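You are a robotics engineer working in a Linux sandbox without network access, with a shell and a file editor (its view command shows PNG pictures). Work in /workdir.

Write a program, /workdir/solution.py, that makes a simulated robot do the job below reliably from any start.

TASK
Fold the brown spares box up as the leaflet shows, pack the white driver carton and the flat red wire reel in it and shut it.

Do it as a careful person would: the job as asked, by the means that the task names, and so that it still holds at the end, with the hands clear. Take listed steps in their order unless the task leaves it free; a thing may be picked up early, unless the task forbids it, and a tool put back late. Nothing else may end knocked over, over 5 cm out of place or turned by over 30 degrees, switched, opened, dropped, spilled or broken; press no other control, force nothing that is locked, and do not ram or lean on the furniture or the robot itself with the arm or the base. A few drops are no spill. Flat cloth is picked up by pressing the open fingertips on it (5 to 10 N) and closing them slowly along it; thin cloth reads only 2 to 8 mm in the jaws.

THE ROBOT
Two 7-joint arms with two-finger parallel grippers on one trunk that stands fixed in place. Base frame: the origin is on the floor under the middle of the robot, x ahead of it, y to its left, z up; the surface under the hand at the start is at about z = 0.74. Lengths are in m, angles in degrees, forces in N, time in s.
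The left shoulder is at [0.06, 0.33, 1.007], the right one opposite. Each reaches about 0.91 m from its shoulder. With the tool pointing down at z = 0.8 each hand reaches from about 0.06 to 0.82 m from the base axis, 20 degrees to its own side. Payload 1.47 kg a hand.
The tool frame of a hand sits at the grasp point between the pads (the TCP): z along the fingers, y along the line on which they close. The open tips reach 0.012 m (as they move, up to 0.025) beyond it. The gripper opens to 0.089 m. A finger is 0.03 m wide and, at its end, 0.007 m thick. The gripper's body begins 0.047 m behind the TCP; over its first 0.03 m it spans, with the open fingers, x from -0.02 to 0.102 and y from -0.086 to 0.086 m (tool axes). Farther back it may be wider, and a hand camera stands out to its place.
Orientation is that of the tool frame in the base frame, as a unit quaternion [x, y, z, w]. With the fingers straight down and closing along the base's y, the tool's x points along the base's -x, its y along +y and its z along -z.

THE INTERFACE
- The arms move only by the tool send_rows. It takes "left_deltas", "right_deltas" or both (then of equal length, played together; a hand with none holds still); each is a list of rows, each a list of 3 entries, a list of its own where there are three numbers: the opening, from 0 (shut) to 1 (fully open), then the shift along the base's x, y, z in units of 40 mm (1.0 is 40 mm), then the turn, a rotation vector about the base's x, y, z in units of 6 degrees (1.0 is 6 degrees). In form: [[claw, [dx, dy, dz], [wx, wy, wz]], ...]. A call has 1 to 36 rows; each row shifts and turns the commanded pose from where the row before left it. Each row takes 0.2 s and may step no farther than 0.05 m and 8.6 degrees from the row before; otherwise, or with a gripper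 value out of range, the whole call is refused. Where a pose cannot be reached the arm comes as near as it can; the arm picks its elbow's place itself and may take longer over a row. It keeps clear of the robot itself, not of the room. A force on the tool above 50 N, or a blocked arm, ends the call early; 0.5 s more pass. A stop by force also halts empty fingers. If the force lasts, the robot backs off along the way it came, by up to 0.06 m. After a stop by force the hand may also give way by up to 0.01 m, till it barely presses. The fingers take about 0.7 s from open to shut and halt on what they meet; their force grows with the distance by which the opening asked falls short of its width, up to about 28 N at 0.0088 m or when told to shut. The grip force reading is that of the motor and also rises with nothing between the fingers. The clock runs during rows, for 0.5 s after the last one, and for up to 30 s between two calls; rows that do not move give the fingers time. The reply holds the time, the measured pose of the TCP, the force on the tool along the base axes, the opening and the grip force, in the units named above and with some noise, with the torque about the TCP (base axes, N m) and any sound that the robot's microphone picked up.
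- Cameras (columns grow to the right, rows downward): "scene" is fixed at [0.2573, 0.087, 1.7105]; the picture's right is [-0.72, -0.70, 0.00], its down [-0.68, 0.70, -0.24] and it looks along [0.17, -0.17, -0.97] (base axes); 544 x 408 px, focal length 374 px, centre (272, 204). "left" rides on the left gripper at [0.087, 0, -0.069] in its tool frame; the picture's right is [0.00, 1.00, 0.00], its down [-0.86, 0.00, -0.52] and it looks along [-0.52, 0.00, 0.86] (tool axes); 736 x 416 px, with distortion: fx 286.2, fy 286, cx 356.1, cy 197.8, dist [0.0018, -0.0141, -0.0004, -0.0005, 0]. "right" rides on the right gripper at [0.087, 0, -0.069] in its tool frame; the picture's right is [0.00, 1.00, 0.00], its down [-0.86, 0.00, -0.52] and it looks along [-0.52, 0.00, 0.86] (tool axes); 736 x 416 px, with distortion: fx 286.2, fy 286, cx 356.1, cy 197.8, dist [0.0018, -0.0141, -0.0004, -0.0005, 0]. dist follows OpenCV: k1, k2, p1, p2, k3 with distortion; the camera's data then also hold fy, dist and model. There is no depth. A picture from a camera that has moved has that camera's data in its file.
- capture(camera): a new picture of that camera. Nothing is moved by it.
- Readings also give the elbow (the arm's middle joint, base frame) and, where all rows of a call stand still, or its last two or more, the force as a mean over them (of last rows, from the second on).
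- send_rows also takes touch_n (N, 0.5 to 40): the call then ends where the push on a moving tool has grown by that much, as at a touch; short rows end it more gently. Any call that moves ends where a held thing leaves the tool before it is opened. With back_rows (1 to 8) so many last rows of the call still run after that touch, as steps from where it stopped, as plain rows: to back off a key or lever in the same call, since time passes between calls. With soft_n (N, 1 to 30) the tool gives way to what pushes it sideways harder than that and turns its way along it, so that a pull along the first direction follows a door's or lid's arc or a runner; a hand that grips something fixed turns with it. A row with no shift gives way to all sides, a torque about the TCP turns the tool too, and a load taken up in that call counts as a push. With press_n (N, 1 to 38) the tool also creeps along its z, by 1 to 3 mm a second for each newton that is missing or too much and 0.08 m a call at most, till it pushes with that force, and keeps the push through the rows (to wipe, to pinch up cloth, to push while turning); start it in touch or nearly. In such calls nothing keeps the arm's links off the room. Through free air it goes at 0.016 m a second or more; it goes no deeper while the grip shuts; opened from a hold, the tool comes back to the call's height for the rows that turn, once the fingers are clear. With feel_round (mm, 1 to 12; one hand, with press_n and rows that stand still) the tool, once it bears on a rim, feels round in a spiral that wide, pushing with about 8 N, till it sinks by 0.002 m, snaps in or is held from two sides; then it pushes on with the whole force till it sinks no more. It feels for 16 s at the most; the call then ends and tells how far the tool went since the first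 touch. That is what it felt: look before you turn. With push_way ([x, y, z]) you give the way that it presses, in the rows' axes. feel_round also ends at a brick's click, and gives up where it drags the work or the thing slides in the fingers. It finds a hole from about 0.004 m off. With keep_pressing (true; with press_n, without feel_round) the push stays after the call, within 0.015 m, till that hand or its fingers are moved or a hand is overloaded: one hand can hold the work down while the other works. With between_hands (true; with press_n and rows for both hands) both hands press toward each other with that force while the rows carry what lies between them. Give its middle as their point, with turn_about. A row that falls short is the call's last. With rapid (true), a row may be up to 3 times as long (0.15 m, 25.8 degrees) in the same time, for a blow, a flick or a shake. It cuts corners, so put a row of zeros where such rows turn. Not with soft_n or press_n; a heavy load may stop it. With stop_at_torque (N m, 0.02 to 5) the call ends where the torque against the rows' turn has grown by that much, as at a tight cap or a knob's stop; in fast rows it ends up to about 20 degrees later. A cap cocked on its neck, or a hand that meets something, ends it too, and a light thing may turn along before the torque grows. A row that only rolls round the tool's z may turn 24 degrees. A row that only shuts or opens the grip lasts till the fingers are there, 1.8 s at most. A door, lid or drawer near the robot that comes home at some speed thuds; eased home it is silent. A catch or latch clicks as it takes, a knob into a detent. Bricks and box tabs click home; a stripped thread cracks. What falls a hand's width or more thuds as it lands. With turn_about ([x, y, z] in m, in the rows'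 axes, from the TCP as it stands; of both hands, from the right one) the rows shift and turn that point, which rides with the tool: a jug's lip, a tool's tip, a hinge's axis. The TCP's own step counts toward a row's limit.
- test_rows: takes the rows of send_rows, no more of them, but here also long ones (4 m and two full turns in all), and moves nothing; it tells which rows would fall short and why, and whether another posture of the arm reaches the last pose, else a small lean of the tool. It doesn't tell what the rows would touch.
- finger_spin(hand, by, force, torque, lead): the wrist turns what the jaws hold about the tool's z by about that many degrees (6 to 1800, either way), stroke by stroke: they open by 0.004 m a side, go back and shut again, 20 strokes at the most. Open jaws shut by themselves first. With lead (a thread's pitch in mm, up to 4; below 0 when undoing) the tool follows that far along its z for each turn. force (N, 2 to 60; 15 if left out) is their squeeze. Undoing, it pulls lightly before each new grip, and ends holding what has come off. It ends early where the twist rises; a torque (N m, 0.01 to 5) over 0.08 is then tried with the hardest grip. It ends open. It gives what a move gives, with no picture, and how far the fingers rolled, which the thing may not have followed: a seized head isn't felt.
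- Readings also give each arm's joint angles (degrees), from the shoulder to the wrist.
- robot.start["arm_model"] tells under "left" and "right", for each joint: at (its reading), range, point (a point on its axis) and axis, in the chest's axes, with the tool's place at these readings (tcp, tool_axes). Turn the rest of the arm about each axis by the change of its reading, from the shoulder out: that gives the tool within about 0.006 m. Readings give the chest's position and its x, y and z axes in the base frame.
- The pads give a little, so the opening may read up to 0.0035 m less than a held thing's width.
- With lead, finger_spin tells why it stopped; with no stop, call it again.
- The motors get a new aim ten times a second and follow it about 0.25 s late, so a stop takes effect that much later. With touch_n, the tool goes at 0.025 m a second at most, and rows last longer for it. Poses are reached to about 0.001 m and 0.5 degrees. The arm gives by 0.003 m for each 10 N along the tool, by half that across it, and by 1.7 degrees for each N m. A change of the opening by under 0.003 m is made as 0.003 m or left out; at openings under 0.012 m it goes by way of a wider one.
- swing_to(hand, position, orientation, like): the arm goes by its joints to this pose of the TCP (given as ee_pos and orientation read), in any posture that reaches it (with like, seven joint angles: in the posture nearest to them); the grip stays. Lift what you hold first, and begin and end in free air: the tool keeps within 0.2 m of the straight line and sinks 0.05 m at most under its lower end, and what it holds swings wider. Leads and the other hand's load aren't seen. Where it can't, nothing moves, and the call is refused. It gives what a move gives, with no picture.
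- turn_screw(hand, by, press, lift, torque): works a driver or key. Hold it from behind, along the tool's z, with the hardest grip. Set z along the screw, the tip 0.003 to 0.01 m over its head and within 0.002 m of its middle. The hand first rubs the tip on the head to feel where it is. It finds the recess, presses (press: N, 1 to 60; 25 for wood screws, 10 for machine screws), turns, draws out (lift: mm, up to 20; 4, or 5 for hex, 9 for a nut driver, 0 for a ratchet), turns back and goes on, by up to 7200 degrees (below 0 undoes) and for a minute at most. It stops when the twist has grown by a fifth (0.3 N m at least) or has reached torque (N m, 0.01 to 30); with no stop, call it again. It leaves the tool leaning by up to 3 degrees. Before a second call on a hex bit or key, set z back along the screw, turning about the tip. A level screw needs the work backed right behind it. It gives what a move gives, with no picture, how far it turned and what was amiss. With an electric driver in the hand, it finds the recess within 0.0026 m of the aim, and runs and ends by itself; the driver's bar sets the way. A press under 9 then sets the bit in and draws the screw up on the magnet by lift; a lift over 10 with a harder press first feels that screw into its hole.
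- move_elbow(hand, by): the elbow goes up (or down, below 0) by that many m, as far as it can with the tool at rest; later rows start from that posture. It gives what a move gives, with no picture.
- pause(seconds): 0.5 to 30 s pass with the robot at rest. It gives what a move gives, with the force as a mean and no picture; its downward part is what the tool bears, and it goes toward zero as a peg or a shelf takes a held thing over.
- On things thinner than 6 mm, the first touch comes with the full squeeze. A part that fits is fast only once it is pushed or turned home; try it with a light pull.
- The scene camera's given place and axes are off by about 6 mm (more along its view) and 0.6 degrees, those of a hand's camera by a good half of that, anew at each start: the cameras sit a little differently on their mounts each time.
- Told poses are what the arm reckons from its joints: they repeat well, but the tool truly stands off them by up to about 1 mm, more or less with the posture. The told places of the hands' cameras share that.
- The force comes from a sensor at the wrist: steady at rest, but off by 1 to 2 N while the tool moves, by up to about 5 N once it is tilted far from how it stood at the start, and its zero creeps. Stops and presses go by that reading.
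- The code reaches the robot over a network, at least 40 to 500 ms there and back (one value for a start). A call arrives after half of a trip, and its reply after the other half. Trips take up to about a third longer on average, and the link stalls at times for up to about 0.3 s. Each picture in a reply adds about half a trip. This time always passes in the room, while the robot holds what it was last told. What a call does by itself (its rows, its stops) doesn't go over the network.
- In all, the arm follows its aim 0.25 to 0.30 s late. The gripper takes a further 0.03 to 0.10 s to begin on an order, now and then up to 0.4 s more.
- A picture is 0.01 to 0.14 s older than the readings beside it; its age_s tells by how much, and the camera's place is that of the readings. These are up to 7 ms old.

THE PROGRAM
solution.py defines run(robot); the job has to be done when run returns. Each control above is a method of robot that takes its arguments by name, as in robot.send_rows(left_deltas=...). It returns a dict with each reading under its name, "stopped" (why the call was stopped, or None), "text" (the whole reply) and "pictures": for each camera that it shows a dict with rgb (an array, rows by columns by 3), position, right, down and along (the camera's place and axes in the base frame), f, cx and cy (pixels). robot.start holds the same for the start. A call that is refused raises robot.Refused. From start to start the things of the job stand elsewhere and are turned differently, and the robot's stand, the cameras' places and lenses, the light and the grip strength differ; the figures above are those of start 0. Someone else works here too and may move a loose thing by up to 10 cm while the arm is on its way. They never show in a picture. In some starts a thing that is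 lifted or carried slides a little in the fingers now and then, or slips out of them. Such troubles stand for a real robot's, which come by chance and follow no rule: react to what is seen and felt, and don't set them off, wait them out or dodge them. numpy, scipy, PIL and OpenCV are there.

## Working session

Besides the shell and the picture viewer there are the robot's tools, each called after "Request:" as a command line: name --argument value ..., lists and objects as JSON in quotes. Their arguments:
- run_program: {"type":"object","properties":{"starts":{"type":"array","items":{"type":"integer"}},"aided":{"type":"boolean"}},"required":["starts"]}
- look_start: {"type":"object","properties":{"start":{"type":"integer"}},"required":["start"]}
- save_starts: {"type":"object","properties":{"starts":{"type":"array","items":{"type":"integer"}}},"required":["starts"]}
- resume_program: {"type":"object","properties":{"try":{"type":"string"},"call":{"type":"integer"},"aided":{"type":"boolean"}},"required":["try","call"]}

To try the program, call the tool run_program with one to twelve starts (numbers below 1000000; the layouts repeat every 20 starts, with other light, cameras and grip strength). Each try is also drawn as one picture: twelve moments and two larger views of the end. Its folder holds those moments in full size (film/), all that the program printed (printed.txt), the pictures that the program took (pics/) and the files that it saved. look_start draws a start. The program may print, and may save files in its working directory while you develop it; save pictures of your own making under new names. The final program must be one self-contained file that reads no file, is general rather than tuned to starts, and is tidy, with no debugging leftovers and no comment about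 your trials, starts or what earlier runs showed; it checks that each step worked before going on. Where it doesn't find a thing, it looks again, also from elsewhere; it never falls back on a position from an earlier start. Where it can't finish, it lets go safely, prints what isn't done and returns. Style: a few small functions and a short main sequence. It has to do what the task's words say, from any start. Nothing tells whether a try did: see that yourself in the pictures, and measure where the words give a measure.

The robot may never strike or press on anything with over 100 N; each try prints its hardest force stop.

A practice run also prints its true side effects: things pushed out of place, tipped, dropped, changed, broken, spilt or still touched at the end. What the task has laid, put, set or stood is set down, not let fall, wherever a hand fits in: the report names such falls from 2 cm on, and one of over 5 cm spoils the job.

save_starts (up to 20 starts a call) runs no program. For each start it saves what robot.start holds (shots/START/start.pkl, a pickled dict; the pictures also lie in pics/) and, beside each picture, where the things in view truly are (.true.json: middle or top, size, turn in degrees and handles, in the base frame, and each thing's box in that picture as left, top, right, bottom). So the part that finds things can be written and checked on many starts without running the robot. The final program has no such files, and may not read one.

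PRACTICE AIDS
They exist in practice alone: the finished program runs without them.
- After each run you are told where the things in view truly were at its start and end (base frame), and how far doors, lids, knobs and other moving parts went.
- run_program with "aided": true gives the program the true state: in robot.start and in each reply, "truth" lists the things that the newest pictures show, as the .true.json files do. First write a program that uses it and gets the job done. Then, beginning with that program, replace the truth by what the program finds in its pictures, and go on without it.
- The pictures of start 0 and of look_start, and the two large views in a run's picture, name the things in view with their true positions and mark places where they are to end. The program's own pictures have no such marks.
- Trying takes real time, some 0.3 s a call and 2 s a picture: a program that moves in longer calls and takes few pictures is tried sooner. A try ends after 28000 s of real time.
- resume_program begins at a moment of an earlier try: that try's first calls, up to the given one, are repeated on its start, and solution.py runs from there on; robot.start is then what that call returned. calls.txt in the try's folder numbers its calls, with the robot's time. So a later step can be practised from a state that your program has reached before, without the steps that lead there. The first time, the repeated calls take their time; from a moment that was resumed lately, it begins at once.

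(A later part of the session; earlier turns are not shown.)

```bash
cd /workdir && cat src/c_steps.py
```

```text
# ---------------------------------------------------------------- the job's state

FINDERS = {'reel': find_reel, 'carton': find_carton}
ITEM_WIDTH = 52
SHIFT = 80


class Job:
    def __init__(self, robot):
        self.robot, self.reply = robot, robot.start
        self.left, self.right = Hand(self, 'left'), Hand(self, 'right')
        self.box, self.goal, self.angles, self.items = None, None, {}, {}
        self.clicks = 0

    def call(self, control, **arguments):
        reply = getattr(self.robot, control)(**arguments)
        self.reply = {**self.reply, **reply}
        self.clicks += str(reply.get('heard')).count('click')
        return reply

    def hinge(self, name):
        return self.box.child(*PANELS[name][1])


def stand_by(hand):
    hand.rise(120)
    hand.go(BASE.tips((390, 330 * hand.sign, 230), tool(0), hand.gap))


def survey(job, shift=0):
    """Pictures of the whole table from both hands."""
    for hand in (job.left, job.right):
        hand.rise(300)
        hand.swing(BASE.tips((440, 180 * hand.sign + shift, 310), tool(0, 30, 180)))
        hand.grip(0)
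    return [job.left.shot(), job.right.shot()]


def search(job, what, find):
    """What `find` makes of the table, looked at from several places if need be."""
    for shift in (0, 120, -80):
        shots = survey(job, shift)
        found = find(shots)
        if found:
            return found, shots
    raise Trouble(f'the {what} is nowhere to be seen')


def find_item(name, shots):
    return next(filter(None, map(FINDERS[name], shots)), None)


def look(job, hand, name=None):
    """Find the box again from above; returns the angle of the named crease."""
    hand.rise(170)
    shot = hand.shot()
    place, angles, score = fit_box([shot], job.box, job.angles)
    if score < 150:
        raise Trouble('the box is not where it was')
    if name:
        angles[name] = fit_angle(shot, place, angles, name)
    job.box, job.angles, _ = fit_box([shot], place, angles)
    return job.angles.get(name)


# ---------------------------------------------------------------- carrying

def sight(job, name):
    """Hover over an item until it is seen to lie still under the hand; returns the grasp."""
    hand = job.left
    for _ in range(5):
        place = job.items[name]
        other = job.items['carton']
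        if name == 'reel' and place.distance(other) < 130:
            place = place._replace(yaw=np.degrees(np.arctan2(other.y - place.y, other.x - place.x)))
        grasp = place._replace(yaw=wrap(place.yaw, 180))
        hand.rise(120)
        hand.go(grasp.tips((0, 0, 130), tool(0), 84))
        seen = FINDERS[name](hand.shot())
        job.items[name] = seen or search(job, name, lambda shots: find_item(name, shots))[0]
        if seen and seen.distance(place) < 25:
            return seen._replace(yaw=grasp.yaw + (name == 'carton') * wrap(seen.yaw - grasp.yaw, 180))
    raise Trouble(f'the {name} could not be sighted')


def carry(job, name, grasp, goal, height):
    """Pick an item up, take it to the goal and set it down."""
    hand = job.left

    def at(place, z, gap=ITEM_WIDTH - 10):
        return place.tips((0, 0, z), tool(0), ITEM_WIDTH)._replace(gap=gap)

    def held():
        return abs(hand.opening() - ITEM_WIDTH) < 5
    hand.go(at(grasp, 70, 84))
    if hand.feel(at(grasp, 4, 84), 8, step=3):
        return
    hand.grip(ITEM_WIDTH - 10)
    before = goal.child(0, 150) if height > 40 and goal.distance(grasp) > 180 else grasp
    try:
        for pose in (at(grasp, 26), at(before, 26), at(before, height), at(goal, height), at(goal, 26)):
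            if not held():
                return
            hand.shape(pose, step=25)
        job.items[name] = goal
    finally:
        if held():
            hand.feel(hand.aim(-hand.tip()[2] * UP))
        hand.grip(ITEM_WIDTH + 16)


def put(job, name, goal, height, margin):
    """Bring an item to the goal and see that it lies there."""
    for _ in range(5):
        grasp = sight(job, name)
        if grasp.distance(goal) < margin and (name == 'reel' or abs(wrap(grasp.yaw - goal.yaw, 180)) < margin):
            return
        carry(job, name, grasp, goal, height)
    raise Trouble(f'the {name} could not be moved')


# ---------------------------------------------------------------- the work place

def calibrate(job):
    """Find the blank, and true each hand's camera on it from four sides."""
    job.box = search(job, 'blank', find_blank)[0]
    for hand, other, y in ((job.left, job.right, max(job.box.y, -30)), (job.right, job.left, job.box.y - 50)):
        stand_by(other)
        shots = []
        for x, side, heading in ((0, -50, -90), (45, -60, 0), (45, 60, 0), (0, 90, 90)):
            hand.go(BASE.tips((job.box.x + x, y + side, 190), tool(heading)))
            shots.append(hand.shot())
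        job.box = fit_mount(shots, find_blank(shots) or job.box)


def work_shape():
    """The blank's outline, and the lanes off it that the fingers and cameras use."""
    lanes = [((146, 20), (182, 20)), ((134, SHIFT - 210), (170, SHIFT - 210)),
             ((0, 190), (0, 226)), ((80, 190), (75, 240))]
    return np.vstack([*outlines(BASE, {})[:, ::4, :2], *(np.linspace(*lane, 5) for lane in lanes)])


def clear_place(job):
    """Choose a place where both hands have room round the blank, and set the items aside."""
    for _ in range(4):
        job.box, shots = search(job, 'blank', find_blank)
        for name in FINDERS:
            job.items[name] = find_item(name, shots) or search(job, name, lambda s: find_item(name, s))[0]
        blocked = clutter(shots) & ~np.bool_(footprint(job.box, 14))
        for place in job.items.values():
            blocked &= ~disc(place, 80)
        job.goal = goal = job.goal or best_spot(blocked, work_shape(), 10, Place(445, 20, 0),
                                                ((365, 500), (-40, 30)))
        in_way = [name for name, place in job.items.items() if place.y < goal.y + 285]
        if not in_way:
            return
        stand_by(job.right)
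        for name in in_way:
            other, = (place for key, place in job.items.items() if key != name)
            spot = best_spot(blocked | disc(other, 40), np.zeros((1, 2)), 75,
                             Place(goal.x - 70, goal.y + (420 if name == 'reel' else 300), 0),
                             ((320, 480), (goal.y + 305, 600)))
            put(job, name, spot, 26, 15)
    raise Trouble('the items are still in the way')


# ---------------------------------------------------------------- folding

def hold_down(job, hand, y, lean, force=35):
    """Pin the card to the table at y, and keep pressing while the other hand works."""
    def at(z):
        return job.box.tips((0, y, z), tool(0, lean))
    hand.go(at(120), at(70))
    hand.lower(at(16))
    if not hand.feel(at(-5)):
        raise Trouble('the box could not be held down')
    hand.go(hand.aim(-9 * UP), step=2)
    hand.push(force, -UP, still=8, keep_pressing=True)


def pry(hand, hinge, length, heading, force):
    """Lift a flat panel by pressing on its cut edge; true if the edge came along."""
    corner, inward = (-15 * cos(heading), 0), hinge.way([-1, 0, 0])

    def at(x, z):
        return hinge.tips((x, 0, z), tool(heading), 0, corner)
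    hand.go(at(length + 6, 110), at(length + 6, 25))
    hand.lower(at(length + 6, 7))
    hand.feel(at(length + 6, -6))
    hand.go(hand.aim(14 * inward), step=1, touch_n=5)
    hand.go(hand.aim(2 * inward))
    hand.push(force, inward, still=8)
    hand.push(force, inward, *(hand.aim(hinge.way([cos(a) - 1, 0, sin(a)]) * length)
                               for a in np.linspace(0, 50, 17)[1:]))
    radius = np.linalg.norm(hinge.local(hand.tip(corner)))
    hand.shape(at(length + 8, 0.6 * length), step=10)
    return abs(radius - length) < 8


def bend(hand, hinge, length, heading, top, dwell):
    """Get under a lifted panel and bend it over to the top angle, which sets its crease."""
    def at(x, z):
        return hinge.tips((x, 0, z + 1.5), tool(heading), 0, (-15 * cos(heading), 0))

    def behind(a):
        if a < 90:
            return at((length - 2) * cos(a) + 1.5 * sin(a), max(2, length * sin(a) - 11 - 12 * cos(a)))
        return at((length - 11) * cos(a) + 1.5 * sin(a), (length - 11) * sin(a) - 1.5 * cos(a))
    hand.go(at(length + 7, 3))
    hand.go(*map(behind, np.linspace(20, top, top // 8)), step=8, still=3)
    if dwell:
        hand.push(9, hinge.way([-sin(top), 0, cos(top)]), still=10)
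        hand.job.call('pause', seconds=dwell)
    out = 30 if top > 90 else length + 7
    hand.go(*map(behind, range(top - 15, 89, -15)), at(out, length - 11), at(out, 110), step=15)


def fold_panel(job, hand, name, length, top, least, heading=180, force=12, dwell=0):
    """Fold a panel up until it rests at the least angle or more."""
    flat = job.angles.get(name, 0) < 15
    for attempt in range(4):
        hinge = job.hinge(name)
        hand.go(hinge.tips((length + 22, 0, 120), tool(heading)))
        if not flat or pry(hand, hinge, length, heading, force + attempt):
            bend(hand, hinge, length, heading, top, dwell)
            job.angles[name] = least + 4
        else:
            job.angles[name] = 0
        hand.rise()
        hand.go(hinge.tips((20 if heading else -30, 0, 170), tool(heading)))
        if look(job, hand, name) >= least:
            return
        flat = job.angles[name] < 15
        top += 0 if flat else 4
    raise Trouble(f'the {name} does not stay up')


def turn_round(job, y):
    """Roll the right hand by way of the quarter turn that its wrist allows."""
    job.right.go(job.box.tips((0, y, 130), tool(90)))


def straddle(hand, place, z, gap):
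    """Come down with the open fingers either side of a standing panel."""
    def at(height):
        return place.tips((0, 0, height), tool(0))._replace(gap=gap)
    hand.go(at(110), at(z + 45))
    hand.lower(at(z))


def pinch(hand, place, z, name):
    hand.shape(place.tips((0, 0, z), tool(0)), step=4, still=4)
    if not 1.5 < hand.opening() < 5:
        raise Trouble(f'the {name} is not in the fingers')


def slide_blank(job):
    """Take the blank by its near side and slide it to the work place."""
    hand = job.right
    stand_by(job.left)
    hand.go(job.box.tips((-60, 0, 170), tool(90)))
    look(job, hand)
    straddle(hand, job.box.child(-95, 0, 90), 15, 50)
    pinch(hand, job.box.child(-91.5, 0, 90), 15, 'near side')
    hand.go(job.goal.tips((-91.5, 0, 15), tool(90)), step=12, turn=3, still=2)
    hand.grip(40)
    job.box = job.goal
    hand.rise()
    hand.go(job.box.tips((0, -80, 170), tool(90)))
    look(job, hand)
    if job.box.distance(job.goal) > 15:
        raise Trouble('the blank did not come along')


def fold_sides(job):
    stand_by(job.right)
    hold_down(job, job.left, 62, 30)
    fold_panel(job, job.right, 'near side', 55, 138, 80, force=14, dwell=20)
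    slide_blank(job)
    job.right.go(job.box.tips((80, -130, 170), tool(180)))
    hold_down(job, job.left, 62, 30)
    fold_panel(job, job.right, 'far side', 55, 138, 80, force=14, dwell=20)


def half_finger(axes, way):
    """How far the shut fingers stand out from their middle in this direction."""
    x, y, _ = abs(axes.inv().apply(way))
    return max(15 * x + 6 * y, 8 * x + 13 * y)


def fold_ear(job, hand, side, end, heading):
    """Sweep an ear in round its side's end until it nearly lies against the side."""
    s, t = (-1 if side == 'near' else 1), (-1 if end == 'back' else 1)
    name, axes = f'{side} {end} ear', tool(heading, 6 * s, 0)

    def at(a, shift=(0, 0, 0)):
        along, face = vec(-s * sin(a), t * cos(a), 0), vec(-s * cos(a), -t * sin(a), 0)
        behind = 38 * along - (1.5 + half_finger(axes, face)) * face
        return job.box.tips(vec(93 * s, 73 * t, 14) + behind + shift, axes)
    for _ in range(3):
        hand.go(at(0, (22 * s, 0, 100)), at(0, (22 * s, 0, 56)))
        hand.lower(at(0, (22 * s, 0, 0)))
        hand.go(*map(at, np.linspace(0, 162, 15)), step=12, still=3)
        hand.go(*map(at, range(142, 60, -20)), at(65, (0, 0, 90)), step=20)
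        job.angles[name] = 88
        if look(job, hand, name) > 45:
            return
    raise Trouble(f'the {name} does not stay in')


def straighten_side(job, s, heading):
    """Tip a side back upright, until its ears stand on the floor."""
    def at(out, z):
        axes = tool(heading)
        return job.box.tips((s * (93 + half_finger(axes, [1, 0, 0]) + out), 45, z), axes)
    job.left.go(at(22, 110), at(22, 35), at(6, 35), step=20)
    job.left.feel(at(-8, 35), 6)
    job.left.go(at(12, 35), at(12, 110), step=25)


def fold_ears(job):
    fold_ear(job, job.right, 'far', 'back', 180)
    turn_round(job, -140)
    fold_ear(job, job.right, 'near', 'back', 0)
    job.right.go(job.box.tips((0, -150, 170), tool(0, -30)))
    job.left.rise()
    job.left.go(job.box.tips((0, 170, 140), tool(45)))
    hold_down(job, job.right, -20, -30, 30)
    for side, s, heading in (('far', 1, 125), ('near', -1, 45)):
        fold_ear(job, job.left, side, 'front', heading)
        straighten_side(job, s, heading)


def raise_front_wall(job):
    """Crease the inner wall, and by it as a handle lift the front wall."""
    hand = job.left
    fold_panel(job, hand, 'wall top', 59, 125, 50, heading=0)
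    straddle(hand, job.box.child(0, 150), 25, 70)
    pinch(hand, job.box.child(0, 134), 25, 'inner wall')
    hand.go(*(job.box.tips((0, 80 + 54 * cos(a), 25 + 50 * sin(a)), tool(0))
              for a in np.linspace(7.5, 75, 10)), step=8, still=2)
    hand.shape(hand.aim(job.box.way([0, 25, 0]), 80), step=5, still=2)
    hand.rise(125)


def roll_inner_wall(job):
    """Stand the front wall up with one finger and roll the inner wall over the ears with the other."""
    hand = job.left

    def outside(y, z, lean, gap):
        return job.box.tips((0, y, z), tool(0, lean), gap, (0, -gap / 2))
    hand.go(outside(195, 110, 25, 48), outside(195, 48, 25, 48))
    hand.shape(outside(130, 48, 25, 48), outside(79.5, 48, 25, 48), step=6)
    hand.shape(outside(79, 47, 15, 48), outside(78.5, 45, 5, 48), outside(78.5, 38, 0, 48),
               *(outside(78.5, z, 0, gap) for gap, z in ((46, 30), (39, 23), (31, 17.5), (24, 15))),
               step=2, turn=2)
    for lean, gap in ((0, 21), (5, 17), (10, 14), (0, 10)):
        hand.shape(outside(79, 10, lean, gap)._replace(gap=0), step=2, turn=2, still=3)
    hand.grip(24)


def seat_tabs(job):
    """Squeeze the front wall so that its tabs stand over their slots, and press them home."""
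    hand = job.left

    def at(z, gap):
        return job.box.tips((0, 73, z), tool(0), gap)
    hand.shape(at(20, 24), at(20, 10)._replace(gap=0), still=4)
    hand.grip(24)
    hand.shape(at(80, 24), job.box.tips((0, 73, 72), tool(0)), step=10)
    hand.feel(at(50, 0))
    hand.go(hand.aim(-13 * UP), step=1.5, still=3)
    hand.rise(80)


def fold_front_wall(job):
    raise_front_wall(job)
    job.clicks = 0
    for _ in range(4):
        roll_inner_wall(job)
        seat_tabs(job)
        if job.clicks >= 2:
            job.angles.update({'front wall': 90, 'wall top': 88, 'inner wall': 92})
            return
    raise Trouble('the tabs did not click into their slots')


def hold_front_wall(job):
    hand = job.left
    hand.rise()
    straddle(hand, job.box.child(0, 73), 30, 44)
    hand.shape(job.box.tips((0, 73, 17), tool(0), 16), step=4)
    if not 8 < hand.grip(0) < 11:
        raise Trouble('the front wall is not in the fingers')


def hold_lid(job):
    """Let go of the front wall and pin the lid to the table instead."""
    job.left.grip(30)
    job.left.rise()
    hold_down(job, job.left, -165, 20)


def ray(angle):
    return vec(0, cos(angle), sin(angle))


def behind_lid(job, point, gap=0, depth=7):
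    """The right hand leaning back, with the tip of the finger nearer the box at this point."""
    return job.box.tips(point, tool(0, -35), gap, (0, -gap / 2 - depth))


def raise_lid(job, radius, top):
    """Get under the lid at this radius from the back wall's crease and push it up; returns the way."""
    way = [behind_lid(job, point) for point in ((0, -345, 150), (0, -345, 13))]
    way += [behind_lid(job, vec(0, -76.5, 1.5) + radius * ray(180 - a)) for a in np.linspace(3, top, 16)]
    job.right.go(*way[:2])
    job.right.go(*way[2:], step=12, still=5)
    return way


def fold_back_wall(job):
    """Slide the box along to give the lid room, lift the flap's edge, and push the back wall up."""
    job.right.rise()
    job.right.go(job.box.tips((0, -250, 150), tool(0)))
    hold_front_wall(job)
    job.box = job.goal.child(0, SHIFT)
    job.left.go(job.box.tips((0, 73, 17), tool(0), 10)._replace(gap=0), step=10, turn=3)
    hold_lid(job)
    fold_panel(job, job.right, 'flap', 46, 60, 18, heading=0)
    hold_front_wall(job)
    way = raise_lid(job, 226, 96)
    job.right.go(*way[::-1], step=20)


def fold_wings(job):
    hold_lid(job)
    job.right.go(job.hinge('flap').tips((-30, 0, 170), tool(0)))
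    look(job, job.right, 'flap')
    fold_panel(job, job.right, 'flap', 46, 120, 50, heading=0)
    job.right.go(job.box.tips((-150, -270, 120), tool(0)))
    fold_panel(job, job.right, 'near wing', 47.5, 166, 82)
    turn_round(job, -310)
    fold_panel(job, job.right, 'far wing', 47.5, 166, 82)
    turn_round(job, -310)


def lift_lid(job):
    stand_by(job.right)
    job.angles['back wall'] = 15
    job.left.rise()
    job.left.go(job.box.tips((20, -30, 190), tool(0)))
    look(job, job.left, 'back wall')


# ---------------------------------------------------------------- packing and shutting

def pack(job):
    for name, x in (('carton', -35), ('reel', 42)):
        put(job, name, job.box.child(x, 0), 76, 7)


def shut_lid(job):
    """Push the lid over against the left hand, which then tucks the flap in."""
    left, right = job.left, job.right
    left.go(job.box.tips((20, -30, 190), tool(0)))
    look(job, left, 'back wall')
    box, hinge = job.box, vec(0, -76.5, 56.5)

    def front(point, lean):
        return box.tips(point, tool(90, lean), 30, (-15, 0))

    def on_lid(a, out=55):
        return behind_lid(job, hinge + out * ray(a) + ray(a + 90) * (1.5 + max(0, 6 * sin(a - 35))), 60, 0)
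    left.go(front((0, 100, 120), 30), front((0, 100, 35), 30))
    left.go(front((0, 78.5, 35), 30), step=5)
    raise_lid(job, 185, 90)
    right.shape(*(on_lid(a, out) for a, out in ((75, 135), (72, 110), (72, 80))),
                *map(on_lid, (70, 55, 45, 35, 25)), step=5, touch_n=15)
    crease = hinge + 143.5 * ray(26)
    left.go(front((0, 115, 45), 30), front((0, 115, 92), 10), step=20)
    left.go(*(front(crease + 46 * ray(a) - 10 * UP, 10) for a in range(-21, -70, -8)),
            front((0, 63, 66), 10), step=6, still=2)
    pressed = on_lid(25)
    right.shape(pressed._replace(tcp=pressed.tcp - 10.5 * UP), step=2, touch_n=15)
    left.go(front((0, 100, 80), 10), front((0, 150, 140), 10), step=10)
    right.shape(pressed._replace(tcp=pressed.tcp - 26 * UP), step=2, touch_n=15, still=2)
    right.rise()
    stand_by(left)
    right.go(box.tips((0, -130, 190), tool(90)))
    job.angles.update({'back wall': 89, 'lid': 90, 'flap': 90})
    look(job, right, 'lid')
    if job.angles['lid'] < 85:
        raise Trouble('the lid stands open')


def let_go(job):
    for hand in (job.right, job.left):
        try:
            hand.grip(min(hand.opening() + 20, OPEN) if hand.opening() > 1 else 0)
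            hand.rise(200)
        except (Trouble, job.robot.Refused):
            print(f'The {hand.side} hand could not be lifted clear.')


STEPS = [('find the blank', calibrate), ('clear a work place', clear_place),
         ('fold the sides up', fold_sides), ('fold the ears in', fold_ears),
         ('fold the front wall', fold_front_wall), ('fold the back wall', fold_back_wall),
         ('fold the wings', fold_wings), ('lift the lid', lift_lid),
         ('pack the carton and the reel', pack), ('shut the lid', shut_lid)]


def run(robot):
    job = Job(robot)
    for index, (_, step) in enumerate(STEPS):
        try:
            step(job)
        except (Trouble, robot.Refused) as reason:
            print(f'Stopped: {reason}. Not done: {", ".join(name for name, _ in STEPS[index:])}.')
            break
    else:
        print('The box is folded, packed and shut.')
    let_go(job)
```

```bash
cd /workdir && cat src/dbg.py; echo ------; cat bd; echo ------; cat ex; echo -----; cat lp; echo ----; cat lg; echo ----; cat mont; ls runs | tail -8; ls dev
```

```text
# ================================================================ development only
import sys as _sys, json as _json
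np.set_printoptions(precision=1, suppress=True, linewidth=220)
_AB = {'right side':'near side','left side':'far side','right back ear':'near back ear','left back ear':'far back ear','right front ear':'near front ear','left front ear':'far front ear','right lid wing':'near wing','left lid wing':'far wing','lid flap':'flap'}
_ini = lambda n: ''.join(w[0] for w in n.split()) + ('l' if n == 'flap' else '')
class _Spy:
    def __init__(s, robot):
        s.r = robot; s.start = robot.start; s.Refused = robot.Refused; s.n = _CFG.get('call', 0); s.job = None; s.truth = {}
    def __getattr__(s, name):
        def call(**kw):
            r = getattr(s.r, name)(**kw); s.n += 1
            f = _sys._getframe(1); st = []
            while f and f.f_code.co_name != 'run': st.append(f.f_code.co_name); f = f.f_back
            st = [x for x in st if x not in ('g', 'call', 'peek', 'send', 'go', '<lambda>', '<listcomp>', 'shape')]
            out = f"{s.n} {'<'.join(st[:2])}"
            if name == 'capture':
                s.truth = {t['name'].replace('brown spares box', '').strip() or 'box': t for t in r.get('truth', [])}
                if s.truth:
                    out += ' TRUE ' + ' '.join(f"{_ini(_AB.get(k, k))}={v['now']:.{int(k in ('wall top', 'inner wall'))}f}" for k, v in sorted(s.truth.items()) if 'now' in v and abs(v['now']) > 1.4 and not ('ear' in k and 84 < v['now'] < 92))
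                    out += ''.join(f" {k[-6:]}({v['centre'][0]*1000:.0f},{v['centre'][1]*1000:.0f},{wrap(v['yaw']-180):.1f}{', tilt %s' % v['tilt'] if v.get('tilt') else ''})" for k, v in s.truth.items() if k == 'box' or k in ('white driver carton', 'flat red wire reel') and ('sight' in st or 'shut_lid' in st or 'survey' in st))
            elif name != 'pause':
                side = kw.get('hand') or ('left' if 'left_deltas' in kw else 'right'); h = getattr(s.job, side); s.job.reply = {**s.job.reply, **r}
                b = s.job.box if s.job.box and 'near side' in s.job.angles or 'fold_panel' in st or 'pry' in st or 'bend' in st else BASE
                out += f" {side[0]} {b.local(h.tip())} F{rotation(-b.yaw*UP).apply(h.read('ft_force'))} g{h.opening():.1f}"
                if 'swing' in st or np.abs(h.read('elbow')[1]) > 0.46: out += f" q{np.int32(h.read('joint angles'))}"
                if r['stopped']: out += ' STOP ' + r['stopped'].split(': ', 1)[-1][:44].replace('the force on the tool changed by as much as ', 'touch')
                for l in r['text'].split('\n'):
                    if 'heard' in l or 'short by' in l: out += ' <<' + l.replace('hand out of reach, approached as far as the arm can', '')[:150]
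            if name in ('capture', 'pause') and 'heard' in r['text']: out += ' <<' + [l for l in r['text'].split('\n') if 'heard' in l][0]
            print('   ' + ' '.join(out.split()))
            return r
        return call
_fmt = lambda p: '(%.1f,%.1f,%.1f)' % tuple(p)
def _wrap_fn(name, show):
    fn = globals()[name]
    def g(*a, **k):
        r = fn(*a, **k); print(' *', name, show(r, *a)); return r
    g.__name__ = name; globals()[name] = g
_wrap_fn('fit_box', lambda r, *a: f"{_fmt(r[0])} {r[2]:.0f} ns={r[1].get('near side',0):.0f} fs={r[1].get('far side',0):.0f}")
_wrap_fn('fit_angle', lambda r, *a: f'{a[3]} {r}')
_wrap_fn('fit_mount', lambda r, *a: f'{_fmt(r)} {a[0][0].mount*[1,1,1,10,10,10]}')
_wrap_fn('best_spot', lambda r, *a: _fmt(r))
_wrap_fn('sight', lambda r, *a: f'{a[1]} {_fmt(r)}')
_wrap_fn('pry', lambda r, *a: r)
def peek(hand, cam=None): hand.job.robot.capture(camera=cam or hand.side)
def peeking(hand):
    send = hand.send
    def g(*a): r = send(*a); peek(hand); return r
    hand.send = g
_run = run
def run(robot):
    spy = _Spy(robot); global Job, STEPS
    J = Job
    def make(r):
        j = spy.job = J(r); st = _CFG.get('state')
        if st:
            j.box = Place(*st['box']); j.goal = st['goal'] and Place(*st['goal']); j.angles = st['angles']; j.items = {k: Place(*v) for k, v in st['items'].items()}
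            for h, m, g in zip((j.left, j.right), st['mounts'], st['gaps'] or [0 if h.read('gripper_force') > 10 else h.gap for h in (j.left, j.right)]): h.mount[:] = m; h.gap = g
        return j
    Job = make
    def logged(i, step):
        def g(j):
            print('#STEP', i, step.__name__, spy.n, _json.dumps({'goal': j.goal and list(map(float, j.goal)), 'box': j.box and list(map(float, j.box)), 'angles': {k: float(v) for k, v in j.angles.items()}, 'items': {k: list(map(float, v)) for k, v in j.items.items()}, 'mounts': [j.left.mount.tolist(), j.right.mount.tolist()], 'gaps': [float(j.left.gap), float(j.right.gap)]}))
            step(j)
        return g
    STEPS = [(n, logged(i, f)) for i, (n, f) in enumerate(STEPS)][_CFG.get('first', 0):_CFG.get('last', 99) + 1]
    try: _run(spy)
    finally: print(' ' * 2500)
------
#!/usr/bin/env python3
"""bd [last] | bd RUN first [last] | bd final"""
import sys,glob,json,py_compile
a=sys.argv[1:]; src=''.join(open(f'/workdir/src/{f}.py').read() for f in ('a_base','b_see','c_steps')); cfg={}
if a!=['final']:
    if len(a)==1: cfg['last']=int(a[0])
    if len(a)>=2:
        d=sorted(glob.glob(f'/workdir/runs/{a[0]}*'))[-1]
        l=[l for l in open(d+'/printed.txt') if l.startswith(f'#STEP {a[1]} ')][0].split(' ',4)
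        cfg={'first':int(a[1]),'call':int(l[3]),'state':json.loads(l[4])}
        if len(a)>2: cfg['last']=int(a[2])
        print(d.split('/')[-1],'call',cfg['call'])
    src+=f'\n_CFG = {cfg!r}\n'+open('/workdir/src/dbg.py').read()
open('/workdir/solution.py','w').write(src); py_compile.compile('/workdir/solution.py',doraise=True)
------
#!/usr/bin/env python3
"""ex RUN step call  < code   (body of exp(job), with L, R, peek)"""
import sys,glob,json,py_compile,textwrap
a=sys.argv[1:]; src=''.join(open(f'/workdir/src/{f}.py').read() for f in ('a_base','b_see','c_steps'))
d=sorted(glob.glob(f'/workdir/runs/{a[0]}*'))[-1]
l=[l for l in open(d+'/printed.txt') if l.startswith(f'#STEP {a[1]} ')][0].split(' ',4)
cfg={'first':0,'call':int(a[2]) if len(a)>2 else int(l[3]),'state':json.loads(l[4])}
if len(a)>2: cfg['state']['gaps']=None
print(d.split('/')[-1],'call',cfg['call'])
src+='\ndef exp(job):\n    L, R = job.left, job.right\n'+textwrap.indent(sys.stdin.read(),'    ')+'\nSTEPS = [("exp", exp)]\ndef let_go(job): pass\n'
src+=f'\n_CFG = {cfg!r}\n'+open('/workdir/src/dbg.py').read()
open('/workdir/solution.py','w').write(src); py_compile.compile('/workdir/solution.py',doraise=True)
-----
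#!/bin/bash
# log with TRUE lines joined to the move before
./lg "${1:-l}" . 900 | python3 -c "
import sys,re
out=[]
for l in sys.stdin:
    l=l.rstrip()
    m=re.match(r'\d+ (\S+) TRUE(.*)',l)
    if m and out and 'shot' not in m[1]: out[-1]+=' |'+m[2]
    elif re.match(r'\d+ (rise|shot|stand_by)\S* [lr] ',l) and 'STOP' not in l and '<<' not in l: pass
    else: out.append(re.sub(r'<\w+ ',' ',l,count=1).replace('the held thing left the tool; the commanded','left'))
print('\n'.join(out))" | grep -E -- "${2:-.}" | tail -${3:-90} | cut -c1-200
----
#!/bin/bash
# lg RUN|l [grep pattern] [tail n]
cd /workdir; if [ "$1" = l ]; then ds=$(ls -d runs/* | sort -V | tail -1); else ds=$(ls -d runs/$1*); fi
for d in $ds; do echo "== $d"; grep -v '^ *$' $d/printed.txt | sed 's/^\(#STEP [0-9]* [a-z_]* [0-9]*\).*/\1/; s/^  *//' | grep -E -- "${2:-.}" | cut -c1-230 | tail -${3:-70}; done
----
#!/usr/bin/env python3
import sys,glob,cv2,numpy as np,re
run=sorted(glob.glob('/workdir/runs/'+(sys.argv[1] if sys.argv[1]!='l' else '')+'*'))[-1]
allp=sorted(glob.glob(f'{run}/pics/*.png'))
fs=[allp[int(a)] if a[0]=='-' else sorted(glob.glob(f'{run}/pics/{int(a):03d}_*.png'))[0] if a.isdigit() else glob.glob(f'{run}/{a}*')[0] for a in sys.argv[2:]]
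ims=[cv2.resize(cv2.imread(f),(736,416)) for f in fs]
for im,f in zip(ims,fs): cv2.putText(im,f.split('/')[-1],(5,20),0,0.6,(0,255,255),2)
if len(ims)%2 and len(ims)>1: ims.append(ims[0]*0)
cv2.imwrite('/workdir/tmp/m.png',np.vstack([np.hstack(ims[i:i+2]) for i in range(0,len(ims),2)]))
042_start5
043_start5
044_start5
045_start5
046_start5
047_start5
048_start5
049_start5
e1.py
e10.py
e11.py
e12.py
e13.py
e14.py
e15.py
e16.py
e17.py
e18.py
e19.py
e2.py
e20.py
e21.py
e3.py
e4.py
e5.py
e6.py
e7.py
e8.py
e9.py
lib.py
p.py
```

```bash
cd /workdir && ./lp 049 . 200 | cut -c1-220 | head -120; ls runs/*049* runs/*049*/film
```

```text
== runs/049_start5
#STEP 5 fold_back_wall 307
310 fold_back_wall r [ 0.1 -249.7 149. ] F[0.1 0. 0.1] g0.0
313 straddle l [ 0.7 73.4 76.4] F[0.4 0.2 0.1] g43.5
314 feel l [ 0.6 73. 29.9] F[0.3 0.3 0.3] g43.5
315 hold_front_wall l [-0.3 72.7 17.3] F[-0. 0.3 0.3] g16.0
316 grip l [-0.2 72.8 17.5] F[0.3 0.2 0.4] g9.7
317 fold_back_wall l [ 0.5 72.9 17.7] F[ 1. -1.2 2.9] g9.7
318 grip l [-0.7 72.6 16.5] F[0.4 0.3 0.4] g30.4
321 hold_down l [ 0.7 -165.8 69.8] F[0.4 0.3 0.1] g0.0
322 feel l [ 0.2 -165.7 15. ] F[-0.1 0.5 -0.1] g0.0
323 feel l [ 0.6 -165.9 4.6] F[0.4 0.4 0.7] g0.0 STOP touch
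324 hold_down l [ 1. -166.3 3.6] F[-3.5 4.4 15.3] g0.0
325 push l [ 2.6 -168.1 2.9] F[-8.2 9.7 36. ] g0.0
326 fold_panel r [ 0.1 -342.6 119. ] F[-0.4 -0.1 0.2] g0.0
327 pry r [ -0.5 -342.3 26. ] F[-0.2 -0.1 0.1] g0.0
328 feel r [ 0.3 -342.4 6.7] F[ 0.2 -0.3 0.4] g0.0
329 feel r [ -0.1 -342.3 0.3] F[-0.2 -0.2 0.1] g0.0 STOP touch
330 pry r [ 0.2 -339. 0.6] F[ 0.2 -1.3 0. ] g0.0 STOP touch
331 pry r [ 0.4 -339. 0. ] F[ 0.6 -4.5 1. ] g0.0
332 push r [ 0.4 -338.9 0.1] F[ 0.9 -14.4 1.4] g0.0
333 push r [ -0. -324. 35.6] F[-0.4 -8. 3.6] g0.0
334 pry r [ 0.4 -342.3 28.9] F[-0.3 0. 0.2] g0.0
* pry True
335 bend r [ 0.2 -341.6 5.3] F[-0.2 0.1 0.3] g0.0
336 bend r [ 0.9 -313.6 24.5] F[ 0.7 -3.3 -0.1] g0.0
337 bend r [ -0.4 -342.7 111.6] F[-0.2 0.1 0. ] g0.0
339 fold_panel r [ 0.1 -245.1 169.8] F[0. 0. 0.] g0.0
342 shot TRUE fw=90 iw=90.6 fs=89 fl=31 ns=89 wt=88.7 box(377,89,0.0)
* fit_box (379.1,91.2,-0.1) 715 ns=89 fs=89
* fit_angle flap 24.0
* fit_box (378.8,90.9,-0.1) 749 ns=89 fs=89
345 straddle l [-0.3 72.4 74.9] F[0.3 0.2 0.4] g44.1
346 feel l [-0.1 72.1 31.8] F[0.5 0.4 0.3] g44.1
347 hold_front_wall l [-0.6 72.7 17.2] F[0.3 0.3 0. ] g15.6
348 grip l [-0.6 72.8 17.4] F[0.2 0.4 0.3] g9.7
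349 raise_lid r [ -0.1 -350. 8.2] F[-0.1 -0.2 0.3] g0.0
350 raise_lid r [ -0.2 -162.6 209.1] F[ 0.1 -1.3 0.2] g0.0
351 raise_lid r [ -0.6 -59.2 222.5] F[-0.1 -0.6 0.8] g0.0
352 fold_back_wall r [ 0.9 -351.1 48.2] F[-0.3 0.6 0.4] g0.0
353 fold_back_wall r [ 0.6 -351.2 146.4] F[ 0.3 -0.2 -0.2] g0.0
#STEP 6 fold_wings 353
354 grip l [-0.5 72.6 17.5] F[0.3 0.3 0.3] g30.4
357 hold_down l [ 1.1 -165.1 70.5] F[ 0.7 0.1 -0.7] g0.0
358 feel l [ -1.3 -164.2 14.6] F[ 0.1 0.4 -0.3] g0.0
359 feel l [ -0.7 -164.8 4.5] F[0.4 0.4 0.6] g0.0 STOP touch
360 hold_down l [ -0.8 -165.2 3.4] F[-5.2 5.9 16.3] g0.0
361 push l [ -0.1 -165.8 3. ] F[-10.6 12. 35.6] g0.0
362 fold_wings r [ 0.1 -244.8 169.8] F[ 0.2 -0.2 0.4] g0.0
365 shot TRUE bw=28 fw=90 iw=91.1 fs=89 fl=31 ns=89 wt=88.1 box(377,80,0.0, tilt 28)
* fit_box (378.1,90.6,-0.4) 600 ns=73 fs=82
* fit_angle flap 25.5
* fit_box (379.0,90.2,-0.6) 653 ns=68 fs=73
366 fold_panel r [ -0.8 -343.5 120.7] F[-0. 0.4 0.1] g0.0
367 bend r [ 0.3 -343.4 3.6] F[ 0.1 -0.2 0.2] g0.0
368 bend r [ 0.5 -273.7 33.4] F[-0.3 -3.2 0.1] g0.0
369 bend r [ -0.3 -319.5 111.6] F[-0. 0.1 0. ] g0.0
371 fold_panel r [ 0.1 -245.1 169.1] F[-0.2 0.2 -0.1] g0.0
374 shot TRUE bw=28 fw=90 iw=91.1 fs=89 fl=62 ns=89 wt=88.1 box(378,80,0.0, tilt 28)
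* fit_box (381.5,93.3,-1.1) 443 ns=66 fs=69
* fit_angle flap 55.5
* fit_box (379.5,92.1,-0.6) 501 ns=65 fs=66
375 fold_wings r [-149.7 -270.7 120.5] F[ 0.2 0.1 -0.2] g0.0
376 fold_panel r [-156.8 -209.8 119.6] F[-0. 0.2 -0.1] g0.0
377 pry r [-155.8 -210.4 25.3] F[-0.2 0.3 0.4] g0.0
378 feel r [-155.2 -209.2 6.4] F[-0.1 0.2 0. ] g0.0
379 feel r [-155.1 -210.5 0.1] F[0. 0. 0.1] g0.0 STOP touch
380 pry r [-152.5 -209.9 0.3] F[ 0. -0.1 0. ] g0.0 STOP touch
381 pry r [-150.7 -209.9 0. ] F[-1. -0.2 2.5] g0.0
382 push r [-147.5 -211.1 0.3] F[-11.4 -2.6 3.4] g0.0
383 push r [-130.6 -211.4 35.8] F[-7.6 -4. 2.9] g0.0
384 pry r [-155.6 -209.3 30. ] F[-0. 0.1 0. ] g0.0
* pry True
385 bend r [-155.3 -209. 6.4] F[0.2 0.2 0. ] g0.0
386 bend r [ -65.6 -210.1 13. ] F[-0.4 -0.4 3.1] g0.0
387 bend r [-130.9 -210.3 111.4] F[ 0. -0.1 -0.1] g0.0
389 fold_panel r [-106.9 -210.3 170.1] F[-0.1 -0.1 0.1] g0.0
392 shot TRUE bw=28 fw=90 iw=91.1 fs=89 fl=62 nw=86 ns=89 wt=88.1 box(381,78,0.0, tilt 28)
* fit_box (384.5,89.8,-1.0) 298 ns=72 fs=66
* fit_angle near wing 85.5
* fit_box (385.3,89.7,-1.2) 307 ns=72 fs=66
393 turn_round r [ 0. -309.8 130.4] F[-0. 0.1 0. ] g0.0
394 fold_panel r [ 156.9 -211. 118.9] F[-0.1 -0.4 0.4] g0.0
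395 pry r [ 155.3 -209.4 25.5] F[-0. 0.2 0.3] g0.0
396 feel r [ 154.9 -210.5 6.7] F[-0.1 0.2 0. ] g0.0
397 feel r [ 155.8 -209.9 0.1] F[-0.1 -0. -0.1] g0.0 STOP touch
398 pry r [ 148.5 -210.7 0.4] F[1.6 0. 0.6] g0.0 STOP touch
399 pry r [ 148.5 -210.7 0.2] F[ 3.6 -0.1 0.6] g0.0
400 push r [ 148.1 -210.8 3.1] F[11.9 0.8 -0.5] g0.0
401 push r [ 127.7 -211.1 39.8] F[ 7.1 -1.2 4.4] g0.0
402 pry r [ 153.7 -209.9 26.1] F[-0.2 0.2 -0.6] g0.0
* pry True
403 bend r [ 152.5 -210. 1.7] F[-0.2 0.2 0.1] g0.0
404 bend r [ 67.3 -209.7 13.4] F[2.2 0.7 2.2] g0.0
405 bend r [ 132.1 -209.9 111.7] F[-0.4 -0.1 -0.3] g0.0
407 fold_panel r [ 106.8 -209.4 169.6] F[-0. 0.4 -0.3] g0.0
410 shot TRUE bw=28 fw=90 iw=91.1 fw=86 fs=89 fl=62 nw=86 ns=89 wt=88.1 box(382,77,0.0, tilt 28)
* fit_box (380.6,89.0,0.3) 304 ns=72 fs=72
* fit_angle far wing 85.5
* fit_box (380.6,89.0,0.3) 308 ns=72 fs=71
411 turn_round r [ 0.6 -310.5 130.3] F[-0.1 -0.1 0. ] g0.0
#STEP 7 lift_lid 411
416 lift_lid l [ 19.9 -28.9 189.4] F[ 0.2 -0.1 0. ] g0.0
419 shot TRUE bw=28 fw=90 iw=91.1 fw=86 fs=89 fl=62 ns=89 wt=88.1 box(381,78,0.0, tilt 28)
* fit_box (382.3,77.2,-0.2) 649 ns=69 fs=73
* fit_angle back wall 13.5
* fit_box (377.4,76.5,1.5) 481 ns=73 fs=78
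#STEP 8 pack 419
421 sight l [-51. 243.4 130. ] F[ 0.2 -0.2 0.3] g84.0
423 shot TRUE fw=90 iw=91.1 fw=86 fs=89 fl=62 nw=86 ns=89 wt=88.1 box(381,78,0.0, tilt 28) carton(321,317,0.0) e reel(322,432,91.0)
* sight carton (320.5,317.8,0.0)
424 carry l [-50.3 243.5 77.9] F[0.6 0.1 0.4] g84.0
425 feel l [-49.8 242.9 12.7] F[0.6 0.3 0.6] g84.0
426 grip l [-49.7 242.8 4.2] F[0.5 0.2 0.3] g51.1
427 carry l [-50. 243. 25.6] F[0.7 0.2 0.3] g51.1
428 carry l [-35.5 148.9 25.5] F[ 0.4 -0. 0. ] g51.1
429 carry l [-34.8 150.5 76.4] F[ 0.3 0.1 -0.2] g51.1
430 carry l [-35.5 0.1 74.9] F[ 0.5 0.4 -0.2] g51.1
431 carry l [-35. 0.6 26.3] F[ 0.5 0.1 -0.2] g51.1
432 feel l [-34.7 -0.8 15.9] F[ 0.5 -0. 0. ] g51.1 STOP touch
runs/049_start5:
calls.txt
film
film.png
pics
printed.txt
solution.py

runs/049_start5/film:
00_536s.png
01_566s.png
02_597s.png
03_597s.png
04_630s.png
05_666s.png
06_704s.png
07_744s.png
08_788s.png
09_788s.png
10_830s.png
11_840s.png
```

```bash
cd /workdir && cat dev/e19.py | head -80; echo; echo ======; cat dev/e20.py; echo =====; cat dev/e21.py; ls start0/pics
```

```text
cs = lambda a: A(0, np.cos(np.radians(a)), np.sin(np.radians(a)))
H = A(0,-76.5,56.5)
Lc = lambda p, lean: tipat(p, tool(Z(0,1,lean), [0,1,0]), 0, (-15,0,0))
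F1 = lambda p, lean, g=60, o=0: tipat(p, tool(Z(0,-1,lean), [1,0,0]), g, (0,-g/2-o,0))
def onlid(a, x=55, lam=30):
    return F1(H+x*cs(a)+cs(a+90)*(1.5+max(0, 6*np.sin(np.radians(a-lam)))), lam)
def run(robot):
    b = Bot(robot); b.snap('scene'); b.snap('left'); b.boxframe(); b.F = Rot.identity()
    turn(b, 'left', [0,130,130], [(1,1),(0,1)])
    b.go(left=[Lc([0,100,100],30), Lc([0,100,35],30), Lc([0,78.5,35],30)], step=20, tag='stop')
    b.go(right=[F1([0,-300,200],10), F1([0,-300,80],10)])
    edge = lambda a: A(0,-76.5,1.5)+198*cs(180-a)+2*cs(270-a)
    pts = [F1(edge(a)+[0,0,-8], 10+a/3.5, 60, 6) for a in np.arange(28,92,7)]
    b.go(right=pts, step=15, still=2, tag='90'); b.snap('scene')
    for a, x in ((75,135),(72,110),(72,80),(70,55),(55,55),(45,55),(35,55),(25,55)):
        b.go(right=[onlid(a,x,35)], step=5, still=2, tag=f'a{a} {x}', touch_n=12); b.snap('scene')
        if b.st['stopped']: break
    fin()

======
cs = lambda a: A(0, np.cos(np.radians(a)), np.sin(np.radians(a)))
H = A(0,-76.5,56.5)
Lc = lambda p, lean: tipat(p, tool(Z(0,1,lean), [0,1,0]), 0, (-15,0,0))
F1 = lambda p, lean, g=60, o=0: tipat(p, tool(Z(0,-1,lean), [1,0,0]), g, (0,-g/2-o,0))
def run(robot):
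    b = Bot(robot); b.snap('scene'); b.boxframe(); b.F = Rot.identity(); b.gap['right'] = 60
    b.go(left=[Lc([0,115,45],30), Lc([0,115,92],10)], step=20, tag='out'); b.snap('scene')
    G = H+143.5*cs(26)
    b.go(left=[Lc(G+46*cs(d)+[0,0,-10], 10) for d in np.arange(-21,-70,-8)]+[Lc([0,62,66],10)], step=6, still=2, tag='tuck'); b.snap('scene'); b.snap('left')
    p = b.aim('right')[0]; z0 = 55*np.sin(np.radians(26))
    for a in (20,15):
        b.go(right=[(p+[0,0,52*np.sin(np.radians(a))-z0],None,None)], left=[Lc([0,62+(26-a)/4,66],10)], step=2, still=2, tag=f'a{a}'); b.snap('scene')
    b.go(left=[Lc([0,100,80],10), Lc([0,120,120],10)], step=10); b.snap('scene')
    for a in (5,0,-2):
        b.go(right=[(p+[0,0,50*np.sin(np.radians(a))-z0],None,None)], step=2, still=2, tag=f'a{a}'); b.snap('scene')
    up(b, 'right', 80, (0,-50)); b.snap('scene'); b.take(b.r.pause(seconds=20)); b.snap('scene'); b.snap('left'); b.snap('right')
    fin()
=====
import re
def run(robot):
    b = Bot(robot); b.o = A(0,0,740); h = 'right'
    def test(pts, tag):
        rows = b.rows(h, pts, 10, 6)[0]
        n = len(rows)
        rows = b.rows(h, pts, 10, 6, [3]*(len(pts)-1)+[36-3*(len(pts)-1)])[0]
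        r = robot.test_rows(right_deltas=rows); print(tag, r['text'][:330].replace('\n',' '))
    R = tool(DOWN,[1,0,0])
    b.swing(h, *tipat([340,-250,120], R)[:2])
    for y in (-130,-180,-230,-280,-330):
        test([tipat([330,y,5],R), tipat([165,y,5],R)], f'y{y}')
    R6 = tool(Z(-1,0,6),[1,0,0])
    for y in (-230,-280):
        test([tipat([330,y,14],R6), tipat([165,y,14],R6)], f'lean y{y}')
    b.go(right=[tipat([300,-270,30],R)]); b.go(right=[tipat([225,-270,12],R)], step=8, tag='in'); b.snap('scene')
    b.go(right=[tipat([300,-270,60],R)], step=8, tag='out')
    b.go(right=[tipat([400,-270,130],R)])
    turn(b, h, [450,-200,130], [(1,1),(0,1),(-1,1),(-1,0)]); b.show('far',[h])
    R = tool(DOWN,[-1,0,0])
    test([tipat([550,-200,5],R), tipat([550,-530,5],R)], 'far')
    fin()
000_left.json
000_left.png
000_right.json
000_right.png
000_scene.json
000_scene.png
```

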